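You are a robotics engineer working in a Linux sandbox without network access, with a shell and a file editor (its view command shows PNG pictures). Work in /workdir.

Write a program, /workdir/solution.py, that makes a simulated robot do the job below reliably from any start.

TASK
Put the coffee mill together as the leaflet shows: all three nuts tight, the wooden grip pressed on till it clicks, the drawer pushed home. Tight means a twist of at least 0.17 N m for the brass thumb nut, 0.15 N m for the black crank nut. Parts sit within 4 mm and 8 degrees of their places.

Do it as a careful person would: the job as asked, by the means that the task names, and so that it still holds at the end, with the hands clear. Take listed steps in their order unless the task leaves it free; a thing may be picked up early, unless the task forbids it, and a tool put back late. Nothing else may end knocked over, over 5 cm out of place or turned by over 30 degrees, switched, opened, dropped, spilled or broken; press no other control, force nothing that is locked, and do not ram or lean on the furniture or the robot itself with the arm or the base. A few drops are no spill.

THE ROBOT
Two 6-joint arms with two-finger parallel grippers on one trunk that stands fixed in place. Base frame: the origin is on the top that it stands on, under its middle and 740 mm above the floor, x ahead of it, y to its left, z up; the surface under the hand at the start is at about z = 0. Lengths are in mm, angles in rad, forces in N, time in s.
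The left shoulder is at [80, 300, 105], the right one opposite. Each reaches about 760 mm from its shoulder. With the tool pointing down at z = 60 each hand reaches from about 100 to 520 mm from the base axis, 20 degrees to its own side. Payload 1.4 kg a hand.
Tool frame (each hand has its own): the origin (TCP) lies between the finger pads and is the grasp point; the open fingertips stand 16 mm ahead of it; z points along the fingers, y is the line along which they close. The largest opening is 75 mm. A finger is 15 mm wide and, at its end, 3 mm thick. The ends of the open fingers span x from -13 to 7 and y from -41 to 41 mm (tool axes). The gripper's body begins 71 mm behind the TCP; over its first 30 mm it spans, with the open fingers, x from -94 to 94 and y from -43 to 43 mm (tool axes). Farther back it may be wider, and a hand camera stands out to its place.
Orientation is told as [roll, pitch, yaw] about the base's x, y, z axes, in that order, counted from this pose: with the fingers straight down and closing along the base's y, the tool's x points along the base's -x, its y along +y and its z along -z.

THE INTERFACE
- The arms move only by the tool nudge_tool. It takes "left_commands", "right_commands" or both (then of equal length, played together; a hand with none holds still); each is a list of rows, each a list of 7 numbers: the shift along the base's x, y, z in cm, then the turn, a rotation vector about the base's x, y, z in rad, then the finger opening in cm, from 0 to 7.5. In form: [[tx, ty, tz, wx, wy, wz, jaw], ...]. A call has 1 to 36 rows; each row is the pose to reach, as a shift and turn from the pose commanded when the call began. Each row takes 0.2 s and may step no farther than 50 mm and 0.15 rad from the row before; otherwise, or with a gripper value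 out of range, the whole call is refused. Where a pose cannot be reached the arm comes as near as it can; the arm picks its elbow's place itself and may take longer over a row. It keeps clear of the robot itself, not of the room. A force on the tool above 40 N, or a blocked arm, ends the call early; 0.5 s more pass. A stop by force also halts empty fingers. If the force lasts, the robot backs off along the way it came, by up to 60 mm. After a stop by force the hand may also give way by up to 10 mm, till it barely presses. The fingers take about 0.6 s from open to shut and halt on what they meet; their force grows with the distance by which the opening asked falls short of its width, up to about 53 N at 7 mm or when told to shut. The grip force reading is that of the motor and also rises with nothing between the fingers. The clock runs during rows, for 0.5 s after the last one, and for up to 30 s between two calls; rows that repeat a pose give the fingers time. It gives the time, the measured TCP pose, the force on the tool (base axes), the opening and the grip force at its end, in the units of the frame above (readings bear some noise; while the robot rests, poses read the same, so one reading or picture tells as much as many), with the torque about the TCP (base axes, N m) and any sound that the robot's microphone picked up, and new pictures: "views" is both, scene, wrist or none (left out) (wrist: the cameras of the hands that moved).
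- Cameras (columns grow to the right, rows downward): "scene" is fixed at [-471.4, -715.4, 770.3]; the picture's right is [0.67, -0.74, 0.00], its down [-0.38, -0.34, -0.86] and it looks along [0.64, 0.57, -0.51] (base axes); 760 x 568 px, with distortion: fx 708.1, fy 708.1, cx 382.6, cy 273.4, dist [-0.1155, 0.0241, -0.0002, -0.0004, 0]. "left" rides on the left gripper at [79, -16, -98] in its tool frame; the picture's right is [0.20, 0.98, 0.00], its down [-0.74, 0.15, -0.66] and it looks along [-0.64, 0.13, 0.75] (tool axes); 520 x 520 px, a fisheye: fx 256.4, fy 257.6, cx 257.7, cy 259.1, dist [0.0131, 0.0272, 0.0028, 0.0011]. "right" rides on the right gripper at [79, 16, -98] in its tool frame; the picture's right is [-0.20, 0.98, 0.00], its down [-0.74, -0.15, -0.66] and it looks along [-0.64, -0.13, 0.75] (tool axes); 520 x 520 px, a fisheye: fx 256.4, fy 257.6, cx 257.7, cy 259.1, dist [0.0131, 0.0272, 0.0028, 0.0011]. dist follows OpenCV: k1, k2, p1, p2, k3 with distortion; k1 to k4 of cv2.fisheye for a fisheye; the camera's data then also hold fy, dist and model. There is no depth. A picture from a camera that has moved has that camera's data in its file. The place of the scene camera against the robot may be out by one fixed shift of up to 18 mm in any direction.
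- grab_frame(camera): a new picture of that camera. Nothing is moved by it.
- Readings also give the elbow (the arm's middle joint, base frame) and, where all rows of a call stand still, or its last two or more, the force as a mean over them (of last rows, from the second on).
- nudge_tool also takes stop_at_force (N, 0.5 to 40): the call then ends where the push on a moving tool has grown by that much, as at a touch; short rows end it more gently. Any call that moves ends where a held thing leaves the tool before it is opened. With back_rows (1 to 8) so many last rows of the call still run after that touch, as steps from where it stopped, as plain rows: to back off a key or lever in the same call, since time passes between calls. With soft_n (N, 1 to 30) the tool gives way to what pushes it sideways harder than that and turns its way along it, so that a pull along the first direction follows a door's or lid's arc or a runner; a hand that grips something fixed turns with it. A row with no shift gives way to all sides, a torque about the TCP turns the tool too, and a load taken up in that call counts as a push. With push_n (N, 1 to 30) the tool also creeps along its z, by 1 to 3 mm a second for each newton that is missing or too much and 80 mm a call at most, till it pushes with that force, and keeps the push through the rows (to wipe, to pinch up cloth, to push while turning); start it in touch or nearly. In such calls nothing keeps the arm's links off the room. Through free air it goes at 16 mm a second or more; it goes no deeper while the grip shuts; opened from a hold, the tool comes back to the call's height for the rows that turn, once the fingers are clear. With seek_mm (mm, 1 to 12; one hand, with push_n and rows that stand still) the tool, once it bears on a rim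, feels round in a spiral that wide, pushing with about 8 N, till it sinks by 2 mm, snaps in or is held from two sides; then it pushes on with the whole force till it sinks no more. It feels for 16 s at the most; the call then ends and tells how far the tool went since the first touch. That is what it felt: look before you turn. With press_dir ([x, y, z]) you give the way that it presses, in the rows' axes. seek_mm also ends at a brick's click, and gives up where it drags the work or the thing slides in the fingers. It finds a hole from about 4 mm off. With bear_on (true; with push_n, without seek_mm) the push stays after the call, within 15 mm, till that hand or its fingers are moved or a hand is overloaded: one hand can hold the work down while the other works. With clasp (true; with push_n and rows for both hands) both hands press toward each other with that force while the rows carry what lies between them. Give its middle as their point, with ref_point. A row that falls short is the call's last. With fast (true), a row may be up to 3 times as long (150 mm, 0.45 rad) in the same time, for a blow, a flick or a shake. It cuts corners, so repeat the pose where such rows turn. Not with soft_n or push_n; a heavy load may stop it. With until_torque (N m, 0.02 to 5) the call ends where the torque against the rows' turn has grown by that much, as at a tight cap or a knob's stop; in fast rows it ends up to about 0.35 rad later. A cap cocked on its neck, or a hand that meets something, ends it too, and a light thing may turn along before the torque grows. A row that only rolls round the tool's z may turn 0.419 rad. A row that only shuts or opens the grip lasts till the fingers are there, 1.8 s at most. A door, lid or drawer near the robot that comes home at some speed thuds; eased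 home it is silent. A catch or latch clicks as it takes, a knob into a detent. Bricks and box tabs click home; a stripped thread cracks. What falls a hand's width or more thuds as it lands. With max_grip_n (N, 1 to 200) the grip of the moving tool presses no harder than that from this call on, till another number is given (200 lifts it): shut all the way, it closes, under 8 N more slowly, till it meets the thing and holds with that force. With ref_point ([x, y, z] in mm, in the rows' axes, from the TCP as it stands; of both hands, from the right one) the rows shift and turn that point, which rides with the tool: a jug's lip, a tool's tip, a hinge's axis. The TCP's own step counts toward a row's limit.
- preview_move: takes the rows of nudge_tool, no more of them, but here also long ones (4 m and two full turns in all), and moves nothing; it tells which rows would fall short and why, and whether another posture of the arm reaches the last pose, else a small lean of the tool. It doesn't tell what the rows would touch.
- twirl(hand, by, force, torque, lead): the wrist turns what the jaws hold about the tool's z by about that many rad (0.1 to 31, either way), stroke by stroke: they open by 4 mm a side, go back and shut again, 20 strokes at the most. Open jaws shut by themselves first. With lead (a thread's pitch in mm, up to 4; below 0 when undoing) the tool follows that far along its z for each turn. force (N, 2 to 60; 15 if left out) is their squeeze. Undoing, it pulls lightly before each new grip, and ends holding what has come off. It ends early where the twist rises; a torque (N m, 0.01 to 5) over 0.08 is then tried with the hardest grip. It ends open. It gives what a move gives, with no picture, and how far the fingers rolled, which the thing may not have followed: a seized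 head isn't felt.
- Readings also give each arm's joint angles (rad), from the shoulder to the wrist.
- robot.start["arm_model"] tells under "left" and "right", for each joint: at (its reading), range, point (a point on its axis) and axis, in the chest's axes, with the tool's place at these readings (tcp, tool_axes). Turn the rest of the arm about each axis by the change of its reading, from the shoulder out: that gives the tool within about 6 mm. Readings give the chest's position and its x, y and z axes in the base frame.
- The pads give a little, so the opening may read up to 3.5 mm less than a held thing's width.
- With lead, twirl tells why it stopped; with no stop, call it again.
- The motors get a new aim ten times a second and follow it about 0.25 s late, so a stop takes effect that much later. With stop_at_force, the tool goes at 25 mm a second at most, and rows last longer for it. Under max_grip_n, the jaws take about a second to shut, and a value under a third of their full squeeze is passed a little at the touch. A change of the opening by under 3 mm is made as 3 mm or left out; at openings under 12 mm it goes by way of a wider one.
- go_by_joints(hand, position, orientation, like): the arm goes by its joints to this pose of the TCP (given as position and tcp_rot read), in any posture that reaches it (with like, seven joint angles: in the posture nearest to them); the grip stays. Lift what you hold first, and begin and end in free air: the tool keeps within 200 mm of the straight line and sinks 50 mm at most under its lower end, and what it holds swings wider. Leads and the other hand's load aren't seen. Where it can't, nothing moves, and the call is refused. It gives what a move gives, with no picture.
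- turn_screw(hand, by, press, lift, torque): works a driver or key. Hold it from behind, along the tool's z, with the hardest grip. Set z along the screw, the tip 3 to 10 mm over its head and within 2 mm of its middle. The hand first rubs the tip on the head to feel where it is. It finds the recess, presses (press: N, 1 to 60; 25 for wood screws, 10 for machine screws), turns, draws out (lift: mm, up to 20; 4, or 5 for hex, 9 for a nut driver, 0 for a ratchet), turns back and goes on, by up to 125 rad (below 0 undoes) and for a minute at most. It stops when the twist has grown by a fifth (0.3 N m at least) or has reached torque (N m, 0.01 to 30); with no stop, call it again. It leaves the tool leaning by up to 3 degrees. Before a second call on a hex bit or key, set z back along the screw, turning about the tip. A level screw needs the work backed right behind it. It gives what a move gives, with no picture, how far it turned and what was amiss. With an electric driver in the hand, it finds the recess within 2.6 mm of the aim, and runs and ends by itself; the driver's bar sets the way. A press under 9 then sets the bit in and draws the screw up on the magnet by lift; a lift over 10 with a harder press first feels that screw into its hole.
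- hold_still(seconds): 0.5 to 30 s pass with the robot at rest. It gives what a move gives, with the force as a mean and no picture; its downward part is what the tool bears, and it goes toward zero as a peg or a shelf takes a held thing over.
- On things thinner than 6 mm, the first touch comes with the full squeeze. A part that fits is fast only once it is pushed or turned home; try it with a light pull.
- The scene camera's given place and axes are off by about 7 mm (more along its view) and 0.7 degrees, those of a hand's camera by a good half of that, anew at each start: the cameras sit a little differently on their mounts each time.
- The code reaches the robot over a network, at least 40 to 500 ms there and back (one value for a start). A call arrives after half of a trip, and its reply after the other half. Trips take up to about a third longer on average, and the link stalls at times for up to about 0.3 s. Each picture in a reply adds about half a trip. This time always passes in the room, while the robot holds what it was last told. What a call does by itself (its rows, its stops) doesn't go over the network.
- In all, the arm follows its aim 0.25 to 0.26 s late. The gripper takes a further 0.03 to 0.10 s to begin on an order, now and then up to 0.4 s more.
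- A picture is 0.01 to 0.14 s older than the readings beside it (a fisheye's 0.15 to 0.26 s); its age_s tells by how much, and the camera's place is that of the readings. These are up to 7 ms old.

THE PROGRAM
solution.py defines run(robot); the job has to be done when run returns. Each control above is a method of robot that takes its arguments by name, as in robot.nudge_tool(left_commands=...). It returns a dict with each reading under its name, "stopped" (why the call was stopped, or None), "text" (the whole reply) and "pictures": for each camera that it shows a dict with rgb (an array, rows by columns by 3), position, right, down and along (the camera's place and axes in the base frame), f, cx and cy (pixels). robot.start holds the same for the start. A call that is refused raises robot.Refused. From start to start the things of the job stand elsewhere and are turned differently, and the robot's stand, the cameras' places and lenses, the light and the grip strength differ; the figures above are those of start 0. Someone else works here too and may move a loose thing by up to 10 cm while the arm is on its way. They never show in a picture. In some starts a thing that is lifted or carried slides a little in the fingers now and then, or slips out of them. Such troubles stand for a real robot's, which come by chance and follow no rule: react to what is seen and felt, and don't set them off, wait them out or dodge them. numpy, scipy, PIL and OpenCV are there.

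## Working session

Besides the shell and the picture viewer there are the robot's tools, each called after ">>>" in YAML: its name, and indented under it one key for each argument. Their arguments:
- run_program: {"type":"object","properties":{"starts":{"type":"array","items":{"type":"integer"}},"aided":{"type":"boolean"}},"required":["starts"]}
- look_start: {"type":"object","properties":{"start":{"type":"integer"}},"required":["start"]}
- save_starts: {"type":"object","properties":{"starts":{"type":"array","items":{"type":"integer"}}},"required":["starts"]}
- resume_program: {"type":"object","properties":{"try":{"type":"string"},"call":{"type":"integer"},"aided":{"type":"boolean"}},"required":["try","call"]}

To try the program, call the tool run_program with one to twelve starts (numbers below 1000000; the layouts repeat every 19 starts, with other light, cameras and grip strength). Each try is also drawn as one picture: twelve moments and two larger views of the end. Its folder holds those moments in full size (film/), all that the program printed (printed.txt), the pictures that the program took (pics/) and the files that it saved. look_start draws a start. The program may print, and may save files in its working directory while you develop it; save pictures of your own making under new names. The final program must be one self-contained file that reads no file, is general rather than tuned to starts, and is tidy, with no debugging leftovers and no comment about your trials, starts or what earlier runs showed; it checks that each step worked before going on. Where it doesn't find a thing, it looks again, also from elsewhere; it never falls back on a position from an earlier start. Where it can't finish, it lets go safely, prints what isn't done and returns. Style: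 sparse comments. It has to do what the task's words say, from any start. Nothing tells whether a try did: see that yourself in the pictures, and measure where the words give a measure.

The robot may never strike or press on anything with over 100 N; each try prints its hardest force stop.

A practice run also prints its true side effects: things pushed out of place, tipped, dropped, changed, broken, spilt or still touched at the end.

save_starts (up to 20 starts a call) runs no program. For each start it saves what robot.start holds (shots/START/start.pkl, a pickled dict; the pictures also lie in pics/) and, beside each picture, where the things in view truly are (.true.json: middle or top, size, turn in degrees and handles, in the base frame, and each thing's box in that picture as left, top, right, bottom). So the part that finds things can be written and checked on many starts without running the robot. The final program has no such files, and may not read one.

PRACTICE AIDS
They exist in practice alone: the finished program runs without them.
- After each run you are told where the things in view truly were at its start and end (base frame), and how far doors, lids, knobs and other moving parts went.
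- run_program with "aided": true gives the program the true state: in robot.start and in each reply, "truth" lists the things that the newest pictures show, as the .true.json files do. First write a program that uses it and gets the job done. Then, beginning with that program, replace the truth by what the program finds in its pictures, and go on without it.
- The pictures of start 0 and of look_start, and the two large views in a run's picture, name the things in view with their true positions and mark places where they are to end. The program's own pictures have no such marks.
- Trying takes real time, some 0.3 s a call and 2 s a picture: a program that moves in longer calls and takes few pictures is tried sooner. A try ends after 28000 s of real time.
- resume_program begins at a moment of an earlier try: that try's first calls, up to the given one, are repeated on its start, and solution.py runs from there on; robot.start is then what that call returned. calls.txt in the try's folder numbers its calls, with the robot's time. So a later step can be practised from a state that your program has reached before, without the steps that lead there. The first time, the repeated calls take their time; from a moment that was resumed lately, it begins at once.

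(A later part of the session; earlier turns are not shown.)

View /tmp/a.png

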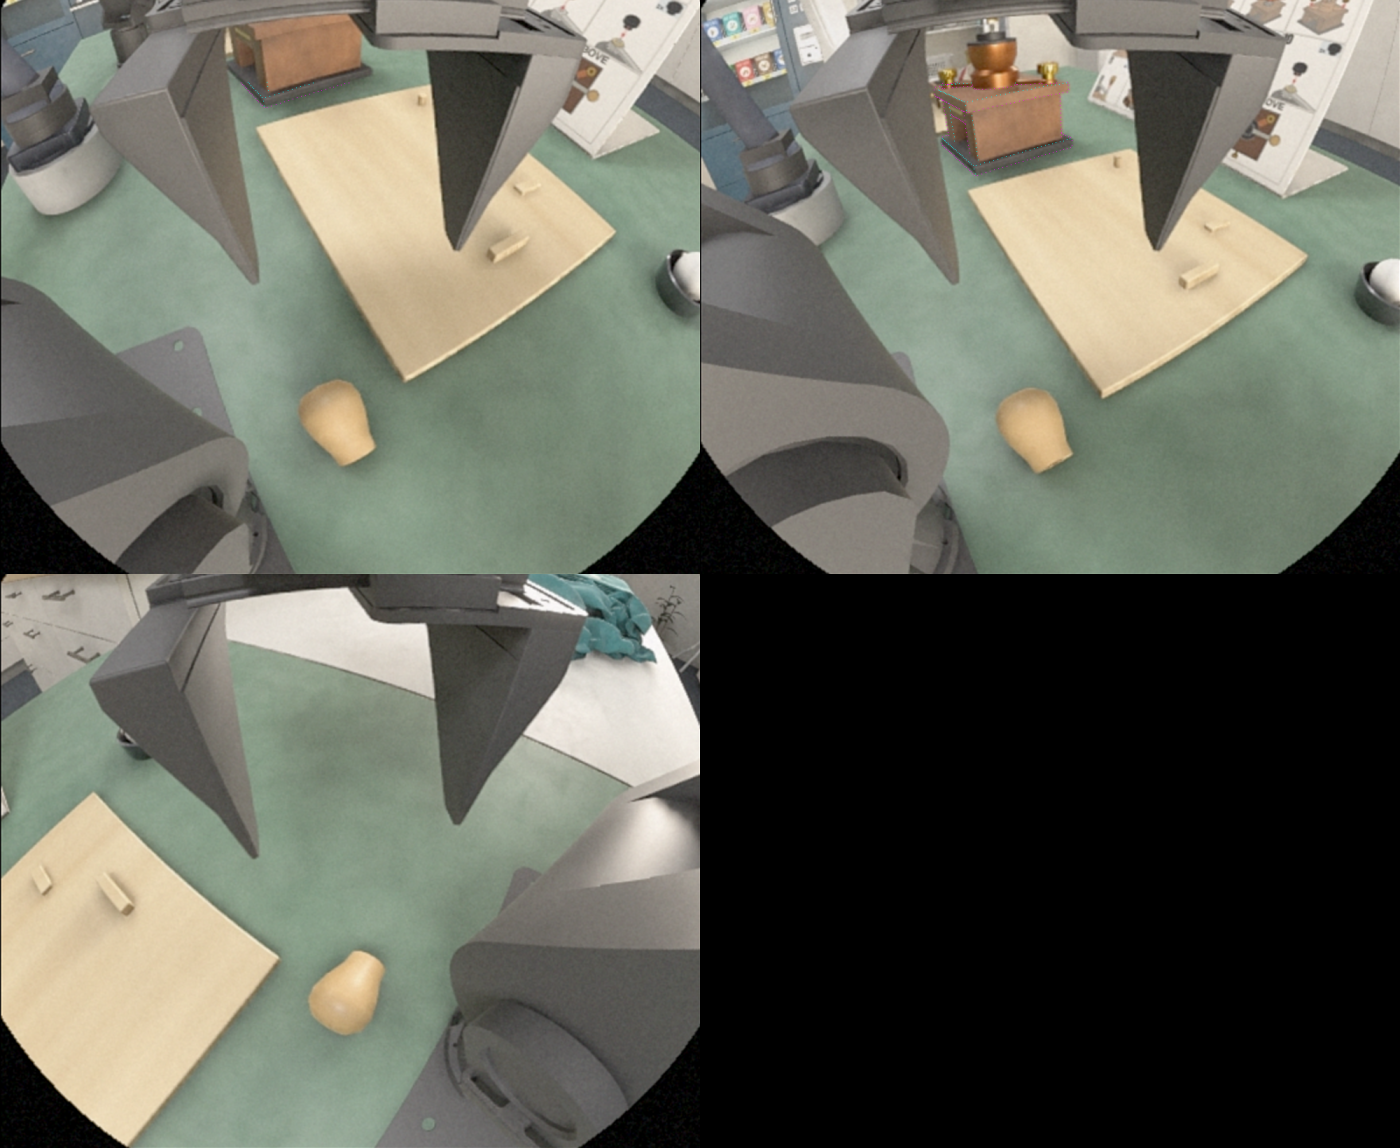

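```bash
cd /workdir/dev; wc -l $(cat modules.txt | tr ' ' '\n' | sed 's/$/.py/'); cat world.py
```

```text
   122 kin.py
    27 cam.py
   147 solids.py
   163 view.py
   135 parts.py
   354 arm.py
   108 calib.py
   226 find.py
    88 world.py
   176 plan.py
   387 survey.py
   196 handle.py
   690 job.py
  2819 total
class World:
    """Where the things are."""

    def __init__(self, boards):
        self.boards = sorted(boards, key=lambda T: T[1, 3])
        self.things, self.fitted, self.perched = {}, {}, set()
        self.home, self.bases = None, BASES
        self.cup = self.boards[1] @ pose(p=(5, -50, BOARD))

    def region(self):
        return (40, self.boards[0][1, 3] - 330), (540, self.boards[1][1, 3] + 230)

    def holders(self, name):
        return dict(spindle=[self.cup], washer=[self.boards[0] @ pose(p=(85, 0, 16))]).get(name, [])

    def without(self, name):
        other = World(self.boards)
        other.things, other.home = {n: T for n, T in self.things.items() if n != name}, self.home
        return other

    def fixed(self):
        """The table and the boards come first."""
        return [block(-400, 1000, -900, 900, -60, 0), *(item for T in self.boards for item in placed(BULK['board'], T)),
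                post(60, 0, 100), (pose(ry(-0.336), (-88, 0, 340)), vec(32, 32, 280), -1), *placed(BULK['pegs'], self.boards[0]),
                *placed(BULK['cup'], self.boards[1] @ pose(p=(5, -50, 0))), *self.bases]

    def bulk(self, *without):
        return [item for name, T in self.things.items() if name not in without for item in placed(BULK[kind(name)], T)]

    def taken(self, name):
        bases = [post(75, 0, 200, *shoulder(side)[:2]) for side in ('left', 'right')]
        cup = [] if name == 'spindle' else placed(BULK['cup'], self.boards[1] @ pose(p=(5, -50, 0)))
        return Obstacles(self.bulk(name) + bases + cup + [post(70, 0, 300, 0, 0)])

    def support(self, P):
        height = np.zeros(P.shape[:-1])
        for T in self.boards:
            height[(np.abs(apply(inv(T), P)[..., :2]) < [124, 104]).all(-1)] = BOARD
        if self.home is not None:
            height[(np.abs(apply(inv(self.things['body']), P)[..., :2]) < 62).all(-1)] = TOP
        return np.where((np.abs(apply(inv(self.boards[0]), P)[..., :2] - [85, 0]) < [5, 12]).all(-1), 16, height)

    def leeway(self, name, T):
        """How far a thing found near T may be off it; it may lean where the ground under it is uneven."""
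        under = self.support(apply(T, SHAPES[name].corners))
        if name == 'crank' or T[2, 3] > TOP + 3 or np.ptp(under) > 0 and name not in ('body', 'leaflet', 'washer'):
            return vec(5, 5, 3, 0.15, 0.15, 0.15)
        return vec(5, 5, 0.8, 0.03, 0.03, 0.15) * (1 if SHAPES[name].radius < 70 else vec(3, 3, 1, 0.2, 0.2, 1))

    def grounded(self, name, T):
        """T, lifted out of the ground if it is sunk in a little."""
        corners = apply(T, SHAPES[kind(name)].corners)
        sunk = self.support(corners) - corners[:, 2]
        return shifted(T, UP * sunk[sunk < 3.5].max(initial=0))

    def set_down(self, name, T):
        """Notes where a loose thing lies; a round one gets its y axis level."""
        if not LOOKS[kind(name)][2]:
            T = pose(rz(np.arctan2(T[1, 2], T[0, 2])) @ ry(tilt_of(T)), T[:3, 3])
        self.things[name] = self.grounded(name, T)

    def put_mill(self, T):
        self.things['body'] = T
        for name, seat in self.fitted.items():
            self.things[name] = T @ seat

    def mark_fitted(self, name, T):
        self.fitted[name], self.things[name] = inv(self.things['body']) @ T, T

    def turn_crank(self, angle, keep=0.0):
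        """Notes a turn of the crank, and keeps only a share of its lean and shift off the spindle."""
        seat = self.fitted['crank']
        level = pose(rz(heading_of(seat)) @ ry(0.02), UP * SEATS['crank'].height)
        step = pose(rz(angle)) @ moved(level, keep * change(level, seat)) @ inv(seat)
        for name in {'crank', 'grip'} & set(self.fitted):
            self.mark_fitted(name, self.things['body'] @ step @ self.fitted[name])

    def update(self, poses):
        self.put_mill(poses['body'])
        for name, T in poses.items():
            if name in self.fitted:
                self.mark_fitted(name, T)
            else:
                self.things[name] = T

    def shows(self, name):
        """Whether a fitted part helps to find the mill in a picture."""
        return name != 'drawer' and dict(ring='hopper', bush='cover', washer='cap').get(name) not in self.fitted
```

```bash
cd /workdir/dev; cat find.py
```

```text
# Colour against the table's as (light, red, blue): the mean, then the lower triangle of its spread.
MATERIALS = dict(
    table=(-0.06, 0.00, 0.00, 0.25, 0.000, 0.030, 0.003, 0.010, 0.020),
    board=(0.27, 0.325, -0.08, 0.19, -0.014, 0.020, 0.024, -0.014, 0.025),
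    beech=(-0.27, 0.44, -0.22, 0.30, -0.037, 0.036, 0.058, -0.058, 0.056),
    maple=(0.09, 0.41, -0.23, 0.20, -0.014, 0.020, 0.035, -0.020, 0.028),
    walnut=(-0.50, 0.53, -0.11, 0.27, -0.021, 0.040, 0.062, -0.047, 0.041),
    copper=(-0.85, 0.82, -0.58, 0.46, -0.153, 0.093, 0.141, -0.059, 0.139),
    brass=(-0.13, 0.43, -0.74, 0.36, -0.075, 0.041, 0.230, -0.115, 0.114),
    black=(-0.80, 0.22, 0.15, 0.28, -0.005, 0.028, 0.012, -0.017, 0.032),
    steel=(-0.30, 0.26, 0.04, 0.33, -0.028, 0.045, 0.061, -0.070, 0.039),
    white=(0.36, 0.22, 0.12, 0.29, -0.011, 0.024, 0.020, -0.015, 0.024))

# Materials, the tilts at which it can rest, and its symmetry about z (degrees).
LOOKS = dict(
    body=(['walnut'], [0], 90), leaflet=(['white'], [0], 360), dish=(['black', 'white'], [0], 0),
    hopper=(['copper'], [0], 180), drawer=(['beech', 'maple', 'walnut'], [0], 360), cover=(['black'], [0, 180], 0),
    spindle=(['steel', 'black', 'white'], [0, 97], 0), ring=(['steel', 'black', 'white'], [0, 180, 22], 0), crank=(['steel', 'white'], [0], 360),
    nut=(['brass'], [0, 180, 90, 54], 0), washer=(['brass'], [0], 0), cap=(['black'], [0, 180, 96, 60], 0),
    bush=(['white'], [0, 180, 90, 63], 0), grip=(['maple'], [0, 78, 54], 0))

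Found = namedtuple('Found', 'pose merit edge colour')


def material_map(view, names):
    if view.materials is None:
        c = np.float32(view.colour).transpose(2, 0, 1)
        odds = []
        for light, red, blue, a, b, d, e, f, g in MATERIALS.values():
            u = (c[2] - light) / a
            v = (c[0] - red - b * u) / d
            w = (c[1] - blue - e * u - f * v) / g
            odds.append(np.float32(1 / (a * d * g)) / (1 + (u * u + v * v + w * w) / 5) ** 4)
        view.materials = dict(zip(MATERIALS, np.uint8(odds * (250 / (sum(odds) + 0.5)) + 0.5)))
    return sum(view.materials[name] for name in names)


def share(views, names, P):
    """How much of these materials the views see at the points; what the mill hides is left out."""
    total, weight = np.zeros((2, *P.shape[:-1]))
    for view in views:
        L = apply(inv(view.C), P)
        uv, far = view.lens.project(L), np.linalg.norm(L, axis=-1)
        w = view.sees(uv, far) * (200 / far) ** 3
        total += w * sample(material_map(view, names), uv) / 250
        weight += w if 'walnut' in names else w * (1 - 0.8 * sample(material_map(view, ['walnut']), uv) / 250)
    return total / (weight + 0.02)


@lru_cache(None)
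def probes(name):
    """Points within the thing, and points just beside it."""
    shape = SHAPES[name]
    gap = 3 + shape.radius / 20
    P = np.random.default_rng(1).uniform(shape.low - 2 * gap, np.minimum(shape.high, [300, 300, 110]) + 2 * gap, (60000, 3))
    off = np.min([Obstacles([item]).distances(P)[0] for item in BULK[name]], 0)
    within = shape.inside(P) & (P[:, 2] < 110)
    return P[within][:90], P[(off > gap) & (off < 2 * gap)][:130]


def rests(name):
    """The ways it can lie on a level top, its middle above the origin."""
    shape, (_, tilts, period) = SHAPES[name], LOOKS[name]
    for tilt in tilts:
        span = period if tilt in (0, 180) else 360
        for yaw in np.arange(0, max(span, 1), np.clip(420 / shape.radius, 4, 24)):
            R = rz(np.radians(yaw)) @ ry(np.radians(tilt))
            yield (tilt, yaw // 90), pose(R, [*-(R @ shape.middle)[:2], -(shape.corners @ R[2]).min()])


def rest_of(name, T):
    return min(LOOKS[name][1], key=lambda tilt: abs(tilt - np.degrees(tilt_of(T))))


def best_views(views, point, count):
    near = [(np.linalg.norm(point - v.C[:3, 3]), k) for k, v in enumerate(views)]
    return [views[k] for far, k in sorted(near) if views[k].sees(views[k].pixels(point), far - 10)
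            and not any(shape.hides(apply(inv(views[k].C @ U), [point]), inv(U)[:3, 3])[0] for shape, U in views[k].screens)][:count]


def colour_fit(name, views, T):
    within, beside = (share(views, LOOKS[name][0], apply(T, P)).mean() for P in probes(name))
    return within - 0.5 * beside


def allowance(name, views, T):
    """What is added to the edge score of a long steel part, whose edges hardly show against the table."""
    return 0.3 * max(colour_fit(name, views, T) - 0.4, 0) if name in ('spindle', 'crank') else 0


def refine(name, T, views, prior, reaches=(5, 3, 2)):
    shape = SHAPES[name]
    about, inward = apply(T, shape.middle), [inv(view.C) for view in views]
    f = fit([(view, shape) for view in views], lambda x: [Ci @ moved(T, x, about) for Ci in inward], prior, reaches=reaches)
    T = moved(T, f.x, about)
    colour = colour_fit(name, views, T)
    edge = (f.score * f.seen).sum() / (f.seen.sum() + 10) + allowance(name, views, T)
    odd = np.sum((f.x / prior)[2:5] ** 2)
    return Found(T, (edge - 0.2) * np.sqrt(f.seen.sum()) * np.sqrt(max(colour, 0.01)) * np.exp(-odd / 60), edge, colour)


def columns(low, high, step):
    return np.stack(np.meshgrid(np.arange(low[0], high[0], step), np.arange(low[1], high[1], step), [0.0], indexing='ij'), -1)[:, :, 0]


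def hot_spots(name, views, world, low, high, count):
    """Places where the thing's colour fills its footprint but not the surroundings."""
    radius, (within, beside) = SHAPES[name].radius, probes(name)
    cell = max(radius / 14, 4)
    grid = columns(low, high, cell)
    grid[..., 2] = world.support(grid) + within[:, 2].mean()
    colour, heat = share(views, LOOKS[name][0], grid).astype(np.float32), 0
    bins = (np.arange(-int(radius / cell) - 4, int(radius / cell) + 6) - 0.5) * cell
    for _, T in rests(name):
        inner, outer = (np.histogram2d(*apply(T, P)[:, :2].T, bins)[0] for P in (within, beside))
        outer *= inner == 0
        kernel = cv2.GaussianBlur(inner / inner.sum() - outer / outer.sum(), (3, 3), 0.5)
        heat = np.maximum(heat, cv2.filter2D(colour, -1, kernel, borderType=cv2.BORDER_REPLICATE))
    taken = world.taken(name)
    heat *= np.array([taken.distances(row).min(0) for row in grid]) > within[:, :2].std(0).min()
    heat *= (grid[..., 2] < TOP) | ('walnut' not in LOOKS[name][0])
    spots, least = [], 0.2 * heat.max()
    while len(spots) < count and heat.max() > least:
        spots.append(grid.reshape(-1, 3)[heat.argmax()])
        heat[np.linalg.norm((grid - spots[-1])[..., :2], axis=2) < 0.8 * radius] = 0
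    return spots


def guesses_at(name, views, world, centre):
    """Resting poses near a spot, rated by colour: the best of each tilt and heading."""
    shape, (within, beside) = SHAPES[name], probes(name)
    cell = float(np.clip(shape.radius / 14, 2.5, 10))
    play = int(shape.radius * 0.3 / cell + 3)
    half, rise = play + int((1.1 * shape.radius + 7) / cell + 1), max(cell, 4)
    floor = columns(centre - half * cell, centre + (half + 0.5) * cell, cell)
    base = TOP * (world.support(centre) == TOP)
    heights = np.arange(0, min(shape.high[2], 110) + 30, rise)
    volume = share(views, LOOKS[name][0], floor[:, :, None] + (base + heights[:, None]) * UP)
    at = np.argwhere(np.ones((2 * play + 1,) * 2)) + half - play
    ground, best = world.support(floor[at[:, 0], at[:, 1]]), {}
    for group, T in rests(name):
        score = 0
        for P, sign in ((apply(T, within), 1), (apply(T, beside), -0.8)):
            P = P[P[:, 2] > 0]
            i = np.clip(at[:, None] + np.rint(P[:, :2] / cell).astype(int), 0, 2 * half)
            k = np.clip(np.rint((ground[:, None] - base + P[:, 2]) / rise).astype(int), 0, len(heights) - 1)
            score = score + sign * volume[i[..., 0], i[..., 1], k].mean(1)
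        k = score.argmax()
        if score[k] > best.get(group, (-1,))[0]:
            best[group] = score[k], shifted(T, floor[tuple(at[k])] + ground[k] * UP)
    return sorted(best.values(), key=lambda guess: -guess[0] - 0.25 * (abs(guess[1][2, 2]) > 0.99))


def search(name, views, world, low, high, hints=(), spots=10):
    """The poses between two corners on the table at which the thing may lie, best first."""
    shape, found = SHAPES[name], []

    def tried(T, near):
        if not near:
            return 0
        close = np.linalg.norm(near[0].C[:3, 3] - T[:3, 3]) < 14 * shape.radius
        reaches = (13, 9, 6, 4, 2) if close and shape.radius > 20 else (9, 6, 4, 2) if close else (6, 4, 2)
        f = refine(name, T, near[:5], world.leeway(name, T), reaches)
        if np.mean(world.taken(name).distances(apply(f.pose, probes(name)[0])).min(0) < -1) > 0.15:
            return 0
        found.append(f)
        return f.edge

    for T in hints:
        tried(T, best_views(views, apply(T, shape.middle), 5))
    for centre in hot_spots(name, views, world, low, high, spots):
        near = best_views(views, centre, 8)
        guesses = guesses_at(name, near, world, centre) if near else []
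        best = 0
        for k, (score, T) in enumerate(guesses[:16]):
            if score > 0.1 and (k < 4 or best > 0.25):
                best = max(best, tried(T, near))
        if best > 0.5:
            break
    best = max(found, key=lambda f: f.merit, default=None)
    if best and best.edge < 0.55 and world.leeway(name, best.pose)[3] > 0.1:
        centre = apply(best.pose, shape.middle)
        for way in np.arange(6) * np.pi / 3:
            tried(moved(best.pose, np.r_[UP, 0.12 * rz(way)[:, 0]], centre), best_views(views, centre, 5))
    return sorted(found, key=lambda f: -f.merit)


def find_leaflet(views, world):
    """It stands beyond the boards, where the table's colour gives way to its white."""
    mid, cell = (world.boards[0][:3, 3] + world.boards[1][:3, 3]) / 2, 6.0
    grid = columns(mid + [60, -420, 0], mid + [420, 420, 0], cell)
    votes = (0.5 - share(views, ['table', 'board'], grid)).astype(np.float32)
    around, best = columns([-40 * cell] * 2, [40.5 * cell] * 2, cell), []
    for yaw in np.arange(-2.3, -0.8, 0.04):
        x, y, _ = np.moveaxis(around @ rz(yaw), -1, 0)
        under, about = (np.abs(x) < 210) & (np.abs(y - 20) < 20), (np.abs(x) < 240) & (np.abs(y) < 40)
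        score = cv2.filter2D(votes, -1, (2.0 * under - about).astype(np.float32) / about.sum(), borderType=cv2.BORDER_CONSTANT)
        best.append((score.max(), *grid.reshape(-1, 3)[score.argmax(), :2], yaw))
    score, *place = max(best)
    T = flat(*place) @ pose(p=(0, 96.5, 0))
    return refine('leaflet', T, best_views(views, apply(T, (0, -96, 20)), 10), vec(8, 8, 0.5, 0.003, 0.003, 0.04), (8, 5, 3))


def face_studs(T, views):
    """Of the mill's two ways to stand square, the one whose studs the views show."""
    def rating(U):
        f = fit([(view, SHAPES['body']) for view in views], lambda x: [inv(view.C) @ moved(U, x) for view in views],
                [1, 1, 0.5, 0.003, 0.003, 0.01], reaches=(3, 2))
        return (f.score - 0.3) @ f.seen

    return max((T, T @ pose(rz(np.pi / 2))), key=rating)


def facing(T, eye):
    return unit(apply(inv(T), eye) - [0, -57, 22])[1] * -1


def shows_opening(T, view):
    """Whether the mill's side at -y has the drawer's opening; None if the view cannot tell."""
    middle, sides = ([(x, -57.2, z) for x in xs for z in (15, 19, 23)] for xs in ((-14, -7, 0, 7, 14), (-48, -40, 40, 48)))
    uv = [view.pixels(apply(T, P)) for P in (middle, sides)]
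    if facing(T, view.C[:3, 3]) < 0.3 or not all(view.sees(a).all() for a in uv):
        return None
    inner, outer = (np.median(sample(np.float32(view.colour[..., 0]), a)) for a in uv)
    #D note('opening', inner, outer)
    return None if outer < 0.3 or 0.06 < outer - inner < 0.13 else bool(outer - inner > 0.1)
```

```bash
cd /workdir/dev; cat survey.py
```

```text
# Heading from the shoulder, distance, height, tilt, lean and roll of the right hand; the left one mirrors them.
SURVEY = [(0, 290, 200, 14, 0, 0), (-12, 170, 195, 12, 0, 0), (15, 210, 195, 10, -6, -75), (22, 330, 195, 18, -8, -60),
          (38, 400, 190, 24, 0, 0), (48, 330, 205, 38, 12, 20), (58, 240, 200, 12, 0, 0), (45, 260, 195, 10, 8, 70),
          (12, 300, 195, 14, 10, 65)]
UNKNOWN = [block(-300, 900, -900, 900, -50, 0), block(100, 420, -200, 520, 0, 125), block(480, 900, -300, 420, 0, 270)]
HAND_PLAY = vec(2, 2, 1.5, 0.007, 0.007, 0.007)
MILL_PLAY = vec(3, 3, 0.02)
HELD_PLAY = vec(0.7, 0.3, 0.5, 0.012, 0.012, 0.015)
SLIP_PLAY = vec(1.5, 0.4, 1.0, 0.015, 0.04, 0.02)
CROSS_PLAY = vec(2.5, 0.4, 2.5, 0.012, 0.03, 0.015, 0.5, 0.5, 0.5)
PADS = vec(0, 0, 6)
PIVOTS = dict(spindle=(0, 0, 0), crank=(0, 0, 6))
WOBBLE = dict(spindle=vec(0.2, 0.2, 0.3, 0.02, 0.02, 0.1), hopper=vec(0.5, 0.5, 0.3, 0.004, 0.004, 0.008),
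              crank=vec(0.5, 0.5, 0.3, 0.025, 0.025, 0.04))
Sight = namedtuple('Sight', 'view score')
Guess = namedtuple('Guess', 'merit score pose')
LOOSE = 'hopper drawer cover dish ring crank spindle washer nut1 nut2 cap bush grip'.split()


def survey_pose(side, heading, distance, height, tilt, lean, roll):
    s = 1 if side == 'right' else -1
    heading, tilt, lean, roll = np.radians([s * heading, tilt, s * lean, s * roll])
    return pose(rz(heading) @ ry(-tilt) @ rx(lean) @ DOWN @ rz(-roll),
                shoulder(side) * [1, 1, 0] + rz(heading) @ vec(distance, 0, height))


def parked(side):
    return vec(0.75 if side == 'left' else -0.75, -0.25, 1.55, 1.2, 0, 0)


def middle(name, T):
    return apply(T, SHAPES[kind(name)].middle)


def finger_poses(tool, gap):
    return [tool @ np.diag([1, side, 1, 1]) @ pose(p=(0, gap / 2, 0)) for side in (1, -1)]


def finger_screens(arm, view):
    return [(FINGER, inv(view.C) @ T) for T in finger_poses(arm.tool, arm.gap)]


def best_of(guesses):
    return max(guesses, key=lambda guess: guess[0])


def pitches(name):
    return np.array([0, -1, 1, -2, 2]) * min(4 / SHAPES[kind(name)].radius, 0.17)


def long_slides(arm):
    reach = min(0.6 * SHAPES[kind(arm.held)].radius + 4, 28)
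    return [np.r_[way * far, 0, 0, 0] for way in (-arm.tool[2, :3], UP) for far in np.arange(6, reach, 3)]


def oddness(A, B):
    """What a fit has to gain for a held part to count as moved from A to B."""
    angle = apart(A, B)[1]
    return 0.004 * np.linalg.norm(apply(B @ inv(A), PADS) - PADS) + 0.2 * angle + 0.1 * (1 - np.exp(-(angle / 0.07) ** 2))


def slipped(arm, view):
    """The hold that the hand took, or another one if a slide in the fingers fits the picture clearly better."""
    shape, down, part = SHAPES[kind(arm.held)], -arm.tool[2, :3], inv(arm.anchor)

    def tried(start, play=SLIP_PLAY):
        T = moved(part, start, PADS)
        f = fit([(view, shape)], lambda x: [inv(arm.mount) @ moved(T, x, PADS)], play, reaches=(5, 3, 2))
        T = moved(T, f.x, PADS)
        return Guess(f.score[0] - oddness(part, T), f.score, T)

    kept = tried(np.zeros(6), HELD_PLAY)
    starts = [np.r_[slide * down, 0, turn, 0] for slide in (0, 4, -4, 8) for turn in pitches(arm.held)]
    best = best_of(map(tried, starts + long_slides(arm) * int(kept.score[0] < 0.36)))
    #D note('slipped', kept.merit, best.merit, best.score, change(part, best.pose))
    return inv(best.pose) if best.merit > kept.merit + 0.07 and best.score[0] > 0.31 else arm.anchor


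def two_view_hold(arm, view):
    """The hold that best fits both the hand's own last picture and one from the side; None if that shows too little."""
    shape, part, outer = SHAPES[kind(arm.held)], inv(arm.grasp), inv(view.C) @ arm.tool
    ray = unit(apply(part, shape.middle) - arm.mount[:3, 3])

    def tried(start, slid=False):
        def poses(x):
            U = moved(T, x, PADS)
            return [outer @ shifted(U, np.cross(ray, x[6:])), inv(arm.mount) @ U]

        T = moved(part, start, PADS)
        f = fit([(view, shape), (arm.seen, shape)], poses, CROSS_PLAY, reaches=(6, 3, 2))
        U = moved(T, f.x, PADS)
        depth = ray @ (apply(U, shape.middle) - apply(T if slid else part, shape.middle))
        merit = (f.score - 0.25) @ [min(f.seen[0] / 60, 1), 0.6] - oddness(part, U) - 0.003 * depth ** 2
        return Guess(merit, f.score * (f.seen > 20), U)

    best = best_of(tried(np.r_[ray * by, 0, turn, 0]) for by in (0, -3.5, 3.5) for turn in pitches(arm.held))
    if best.score.max() < 0.36:
        best = best_of([best, *(tried(start, True) for start in long_slides(arm))])
    #D note('   cross', best.score, change(part, best.pose), change(part, best.pose)[:3] @ ray)
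    return inv(best.pose) if best.score[0] > 0.3 else None


def best_guess(views, name, guesses, play):
    """The merit and the pose of the guess from which a part fits the views best."""
    def tried(T):
        f = fit([(view, SHAPES[name]) for view in views], lambda x: [inv(view.C) @ moved(T, x) for view in views], play, reaches=(6, 3, 2))
        return (f.score - 0.2) @ f.seen ** 0.5, moved(T, f.x)

    found = [tried(T) for T in guesses]
    #D note('guesses', name, np.array(sorted(f[0] for f in found)[::-1][:6]))
    return best_of(found)


class Lookout:
    """Both arms, and what their cameras find."""

    def __init__(self, robot):
        self.robot, self.readings = robot, dict(robot.start)
        self.arms = [Arm(robot, side, self.readings) for side in ('right', 'left')]
        self.world, self.sweeps = None, 0
        for arm in self.arms:
            other = self.other(arm)
            arm.neighbours = Obstacles(BASES + other.bulk(parked(other.side), 75))

    def other(self, arm):
        return self.arms[arm is self.arms[0]]

    def scene(self, *without):
        return self.world.fixed() + self.world.bulk(*without) if self.world else UNKNOWN

    def obstacles(self, arm, *without):
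        other = self.other(arm)
        return Obstacles(self.scene(arm.held, *without) + other.bulk(other.q, other.gap))

    def airspace(self, arm):
        """The obstacles for travel, which keeps above low things wherever they may have been put."""
        return Obstacles(self.obstacles(arm).items + [block(-400, 1000, -900, 900, -60, 28)])

    def park(self, arm):
        if np.abs(arm.q - parked(arm.side)).max() > 0.1:
            arm.travel(parked(arm.side), self.airspace(arm))

    def use(self, arm):
        self.park(self.other(arm))
        return arm

    def nearest(self, point):
        return min(self.arms, key=lambda arm: np.linalg.norm(point - shoulder(arm.side)))

    def sweep(self, arm):
        views, aside, obstacles = [], (0, 9, -8)[self.sweeps // 2 % 3], self.obstacles(self.use(arm))
        self.sweeps += 1
        for k, place in enumerate(SURVEY):
            arm.jaw = (75, 50, 30)[k % 3]
            for rise in (0, 25, 50):
                q = arm.solve(survey_pose(arm.side, *vec(aside, 0, rise, rise / 2, 0, 0) + place))
                if margin(q) > 0 and arm.clearance(q, obstacles) > 14 and arm.route(q, obstacles):
                    arm.travel(q, obstacles, look=True)
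                    views.append(arm.snap())
                    break
        return views

    def survey(self):
        views, first = [], {arm: [] for arm in self.arms}
        if not self.sweeps:
            first = {arm: [arm.view()] for arm in self.arms}
            for arm in self.arms:
                arm.play([vec(-10, 0, 12, 0, 0, 0), vec(-20, 0, 40, 0, -0.12, 0), vec(-30, 0, 70, 0, -0.24, 0)])
        for arm in self.arms:
            seen = first[arm] + self.sweep(arm)
            fit_mount(arm, seen[:7])
            views += map(arm.prepare, seen)
        marks = [(SHAPES['board'], T) for T in rough_calibration(views, self.arms)]
        world = World(calibrate(views, self.arms, marks, (8, 5, 3, 2))[0])
        mills = search('body', views, world, *world.region())
        if not mills:
            raise Trouble('the mill was not found')
        marks = [(SHAPES['board'], T) for T in world.boards] + [(SHAPES['body'], mills[0].pose)]
        *boards, mill = calibrate(views, self.arms, marks, (10, 8, 5, 3, 2, 2))[0]
        world = World(boards)
        world.put_mill(face_studs(flat(*mill[:2, 3], heading_of(mill)), best_views(views, middle('body', mill), 14)))
        world.bases = [placed([item], arm.base)[0] for item, arm in zip(BASES, self.arms)]
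        for view in views:
            view.screens = [(SHAPES['body'], inv(view.C) @ world.things['body'])]
        world.things['leaflet'] = find_leaflet(views, world).pose
        for least in (0.33, 0.2):
            for name in (name for name in LOOSE if name not in world.things):
                holders = world.holders(name)
                found = search(kind(name), views, world, *world.region(), holders, 0 if holders and least > 0.3 else 10)
                #D note(name, found and (found[0].edge, middle(name, found[0].pose), np.degrees(tilt_of(found[0].pose))))
                if found and found[0].edge > least:
                    world.set_down(name, found[0].pose)
        self.world = world
        self.face_drawer(views)
        world.home = world.things['body']

    def face_drawer(self, views):
        """Settles on which of its two possible sides the mill has the drawer's opening."""
        ways = [self.world.things['body'] @ pose(rz(turn)) for turn in (0, np.pi)]
        for attempt in range(5):
            votes = [(shows_opening(T, view), k) for k, T in enumerate(ways) for view in views]
            votes = [k if seen else 1 - k for seen, k in votes if seen is not None]
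            if votes:
                return self.world.put_mill(ways[int(np.mean(votes) > 0.5)])
            T = min(ways, key=lambda T: -T[0, 1])
            point = apply(T, (0, -75, 22))
            arm = self.nearest(point) if attempt % 2 == 0 else self.other(self.nearest(point))
            views = [self.look_at(arm, point, views[-1:], lambda eye: 12 * max(0.55 - facing(T, eye), 0)).view]
        raise Trouble("the drawer's opening was not found")

    def look_at(self, arm, point, before=(), rate=lambda eye: 0, far=165, **free):
        """Observes a point from a place unlike those of the views before."""
        def cost(option):
            alike = [unit(option[2] - point) @ unit(view.C[:3, 3] - point) for view in before]
            return option[0] + rate(option[2]) + 12 * max([a - 0.8 for a in alike] + [0])

        for arm in (arm, self.other(arm)):
            obstacles = self.airspace(self.use(arm))
            for _, q, _ in sorted(look_poses(arm, point, obstacles, far), key=cost)[:6]:
                arm.jaw = arm.jaw if arm.held else 75
                if arm.route(q, obstacles):
                    arm.travel(q, obstacles, look=True)
                    return self.observe(arm, **free)
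        raise Trouble('no hand can look there')

    def observe(self, arm, boards=True, search=False, **free):
        """Takes a picture and fits to it the hand's place, the mill's, the held part's, and those of the free things.

        Each free thing comes with how far it may have moved."""
        world, before = self.world, arm.drift
        arm.drift = np.eye(4)
        view, tool, other = arm.picture(), arm.tool, self.other(arm)
        view.screens = finger_screens(other, view)
        if search:
            arm.anchor = slipped(arm, view)
        if 'crank' in world.fitted:
            world.turn_crank(0, 0.5)
        loose_fits = [name for name in WOBBLE if name in world.fitted and (name == 'crank' or 'cover' not in world.fitted) and name not in free]
        free = {name: np.diag(play) if play.ndim == 1 else play for name, play in {**{n: WOBBLE[n] for n in loose_fits}, **free}.items()}
        mill, part, hand = world.things['body'], inv(arm.anchor), tool[:3, 3]
        seats = {name: seat for name, seat in dict(world.fitted, body=np.eye(4)).items() if world.shows(name)}
        loose = {name: world.things[name] for name in free if name not in seats}
        marks = [*zip(('board1', 'board2'), world.boards), ('cup', shifted(world.cup, -BOARD * UP))] * boards
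        names = [*seats, *loose, *(name for name, _ in marks), *[arm.held] * bool(arm.held)]
        slots = {name: slice(16 + 6 * k, 22 + 6 * k) for k, name in enumerate(free)}

        def own(name, T, x):
            pivot = PIVOTS.get(name, SHAPES[kind(name)].middle)
            return moved(T, free[name] @ x[slots[name]], apply(T, pivot)) if name in free else T

        def state(x):
            base = moved(mill, (*x[6:8], 0, 0, 0, x[8]))
            things = {name: own(name, T, x) for name, T in [*((name, base @ seat) for name, seat in seats.items()), *loose.items()]}
            if 'grip' in seats:
                things['grip'] = own('grip', things['crank'] @ inv(seats['crank']) @ seats['grip'], x)
            return moved(np.eye(4), x, hand), things, moved(part, x[9:15], PADS)

        def poses(x):
            drift, things, in_hand = state(x)
            inward, held = inv(drift @ view.C), inv(arm.mount) @ in_hand
            held[:3, 3] *= 1 + x[15]
            return [inward @ T for T in [*things.values(), *(T for _, T in marks)]] + [held] * bool(arm.held)

        size = 0.25 / SHAPES[kind(arm.held)].radius if arm.held else 1
        prior = np.r_[HAND_PLAY, MILL_PLAY * (0.01 if other.held else 1), HELD_PLAY, size, np.ones(6 * len(free))]
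        start = np.r_[change(tool, before @ tool) * 0.7, np.zeros(len(prior) - 6)]
        items, body = [(view, SHAPES[kind(name)]) for name in names], names.index('body')

        def rating(f):
            return np.average(f.score[:len(seats)], weights=f.seen[:len(seats)] ** 0.5 + 1e-6)

        def body_score(f):
            return f.score[body] if f.seen[body] > 100 else rating(f)

        found = fit(items, poses, prior, start, (9, 6, 4, 2, 2))
        for far, enough in ((8, 0.4), (15, 0.27)):
            if body_score(found) < enough and found.seen[:len(seats)].sum() > 100 and not boards:
                starts = [np.r_[view.C[:3, :3] @ rz(a)[:, 0] * far, start[3:]] for a in np.arange(far - 1) * 2 * np.pi / (far - 1)]
                others = [fit(items, poses, prior * np.r_[2, 2, 2, np.ones(len(prior) - 3)], x, (9, 6, 4, 2, 2)) for x in starts]
                #D note('   restart', body_score(found), np.array([body_score(f) for f in others]))
                found = max([found, *others], key=lambda f: rating(f) + 0.03 * (f is found))
        arm.drift, things, in_hand = state(found.x)
        arm.grasp, arm.seen, view.C = inv(in_hand), view, arm.drift @ view.C
        world.update({name: T for name, T in things.items() if name == 'crank' or name not in loose_fits})
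        view.screens = [(SHAPES[name], inv(view.C) @ things[name]) for name in ('body', 'hopper') if name in seats]
        view.screens.append((SHAPES['cup'], inv(view.C) @ shifted(world.cup, -BOARD * UP)))
        score = {name: value if seen > 15 else None for name, value, seen in zip(names, found.score, found.seen)}
        score['body'] = body_score(found) if found.seen[:len(seats)].sum() > 15 else None
        score.update({name: score[name] + allowance(name, [view], things[name]) for name in loose if score[name]})
        #D note('obs', found.x[:6], 'mill', found.x[6:9], *([arm.held, found.x[9:15], found.x[15] * 100] if arm.held else []), *[(n, free[n] @ found.x[k]) for n, k in slots.items()], ' '.join('%s:%d' % (n[:3], v * 100) for n, v in score.items() if v is not None))
        #D last = arm.held or (list(free) or [0])[-1]
        #D last and show(view, {**{n: world.things[n] for n in [*seats, *loose] if n != last}, last: arm.part if arm.held else world.things[last]}, 'obs')
        return Sight(view, score)

    def watch(self, arm, poses, point):
        """Has the other hand look at a point from the side, clear of the arm at these poses. Returns whether it can."""
        helper, own, joints = self.other(arm), unit(point - apply(poses[-1], arm.mount[:3, 3])), map(arm.solve, poses)
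        space = self.airspace(helper)
        obstacles = Obstacles(space.items + [item for q in joints if q is not None for item in arm.bulk(q, arm.gap + 10)])
        corners = apply(poses[-1] @ inv(arm.grasp), load_balls(kind(arm.held))[:, :3])
        fingers = [inv(T) for T in finger_poses(poses[-1], arm.gap)]

        def cost(option):
            ray = unit(point - option[2])
            hidden = np.any([FINGER.hides(apply(T, corners), apply(T, option[2])) for T in fingers], 0).mean()
            return option[0] + 8 * (own @ ray) ** 2 + 6 * ray[2] ** 2 + 5 * hidden ** 2

        helper.jaw = 75
        for _, q, _ in sorted(look_poses(helper, point, obstacles, 175, (20, 35, 50, 65), (10, 25, 39)), key=cost)[:5]:
            if helper.route(q, space):
                try:
                    helper.travel(q, space, look=True)
                except Trouble:
                    break
                #D note('watch', helper.side, apply(helper.tool, helper.mount[:3, 3]) - point, own)
                return True
        self.park(helper)
        return False

    def cross_check(self, arm):
        """Has the other hand's camera measure what the camera that rides with the held part cannot."""
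        name = arm.held
        self.world.things[name] = arm.part
        view, score = self.observe(self.other(arm), False, **{name: vec(2, 2, 2, 0.02, 0.02, 0.02)})
        del self.world.things[name]
        view.screens += finger_screens(arm, view)
        grasp = two_view_hold(arm, view) if (score['body'] or 0) > 0.33 else None
        if grasp is not None:
            arm.grasp = arm.anchor = grasp

    def locate_mill(self, sure=0.3):
        """Makes sure that the mill is where it was, and finds it again if it is not."""
        world, views, was = self.world, [], self.world.things['body']
        centre = middle('body', was)
        near = self.nearest(centre)
        for arm in (near, self.other(near)) * 2:
            sight = self.look_at(arm, middle('body', world.things['body']) + 30 * UP, views, far=260)
            if (sight.score['body'] or 0) > sure:
                return
            sight.view.screens = []
            views.append(sight.view)
            found = search('body', views, World(world.boards), centre - 160, centre + 160)
            T = found[0].pose if found and found[0].edge > 0.24 else was
            world.put_mill(flat(*T[:2, 3], heading_of(was) + wrap(heading_of(T) - heading_of(was), np.pi / 2)))
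        raise Trouble('the mill was not found')

    def look_for(self, name, T, views):
        """Looks closely for a loose thing near T, then round about, till it is clear how it lies. Returns whether it is there."""
        world, sort, hints, votes, reach = self.world, kind(name), [T], Counter(), 45

        def steep(eye):
            return 10 * max(unit(eye - centre)[2] - 0.78, 0) * (len(LOOKS[sort][1]) > 1)

        for least in (0.37, 0.36, 0.34):
            centre = middle(name, hints[0])
            views.append(self.look_at(self.nearest(centre), centre, views, steep).view)
            found = search(sort, views[-1:], world.without(name), centre - reach, centre + reach, hints, 5)
            #D found and show(views[-1], {name: found[0].pose}, 'locate')
            if not found or found[0].edge < least:
                #D note('locate', name, 'NOT SEEN', found[:1] and found[0].edge)
                reach = 45 if votes else 130
                continue
            there = middle(name, found[0].pose)
            ways = {rest_of(sort, f.pose): f for f in found[::-1] if np.linalg.norm(middle(name, f.pose) - there) < 20}
            votes.update({way: max(f.merit, 0) for way, f in ways.items()})
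            first, *others = sorted(ways, key=votes.get, reverse=True)
            #D note('locate', name, [(way, ways[way].edge, ways[way].merit, votes[way]) for way in (first, *others)], [t[:4] for t in truth(self, TRUE[sort])])
            hints, reach = [ways[way].pose for way in (first, *others)], 45
            world.set_down(name, hints[0])
            if all(votes[first] > 1.35 * votes[way] for way in others):
                break
        return bool(votes)

    def locate(self, name):
        """Looks for a loose thing where it was, then all over the table."""
        world, views = self.world, []
        if name in world.perched or name in world.things and self.look_for(name, world.things[name], views):
            return world.things[name]
        for arm in self.arms:
            views += map(arm.prepare, self.sweep(arm))
        tried = []
        for found in search(kind(name), views, world.without(name), *world.region(), world.holders(name)):
            if len(tried) < 3 and all(apart(found.pose, T)[0] > 60 for T in tried):
                tried.append(found.pose)
                if self.look_for(name, found.pose, []):
                    return world.things[name]
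        raise Trouble(f'the {LABELS[kind(name)]} was not found')
```

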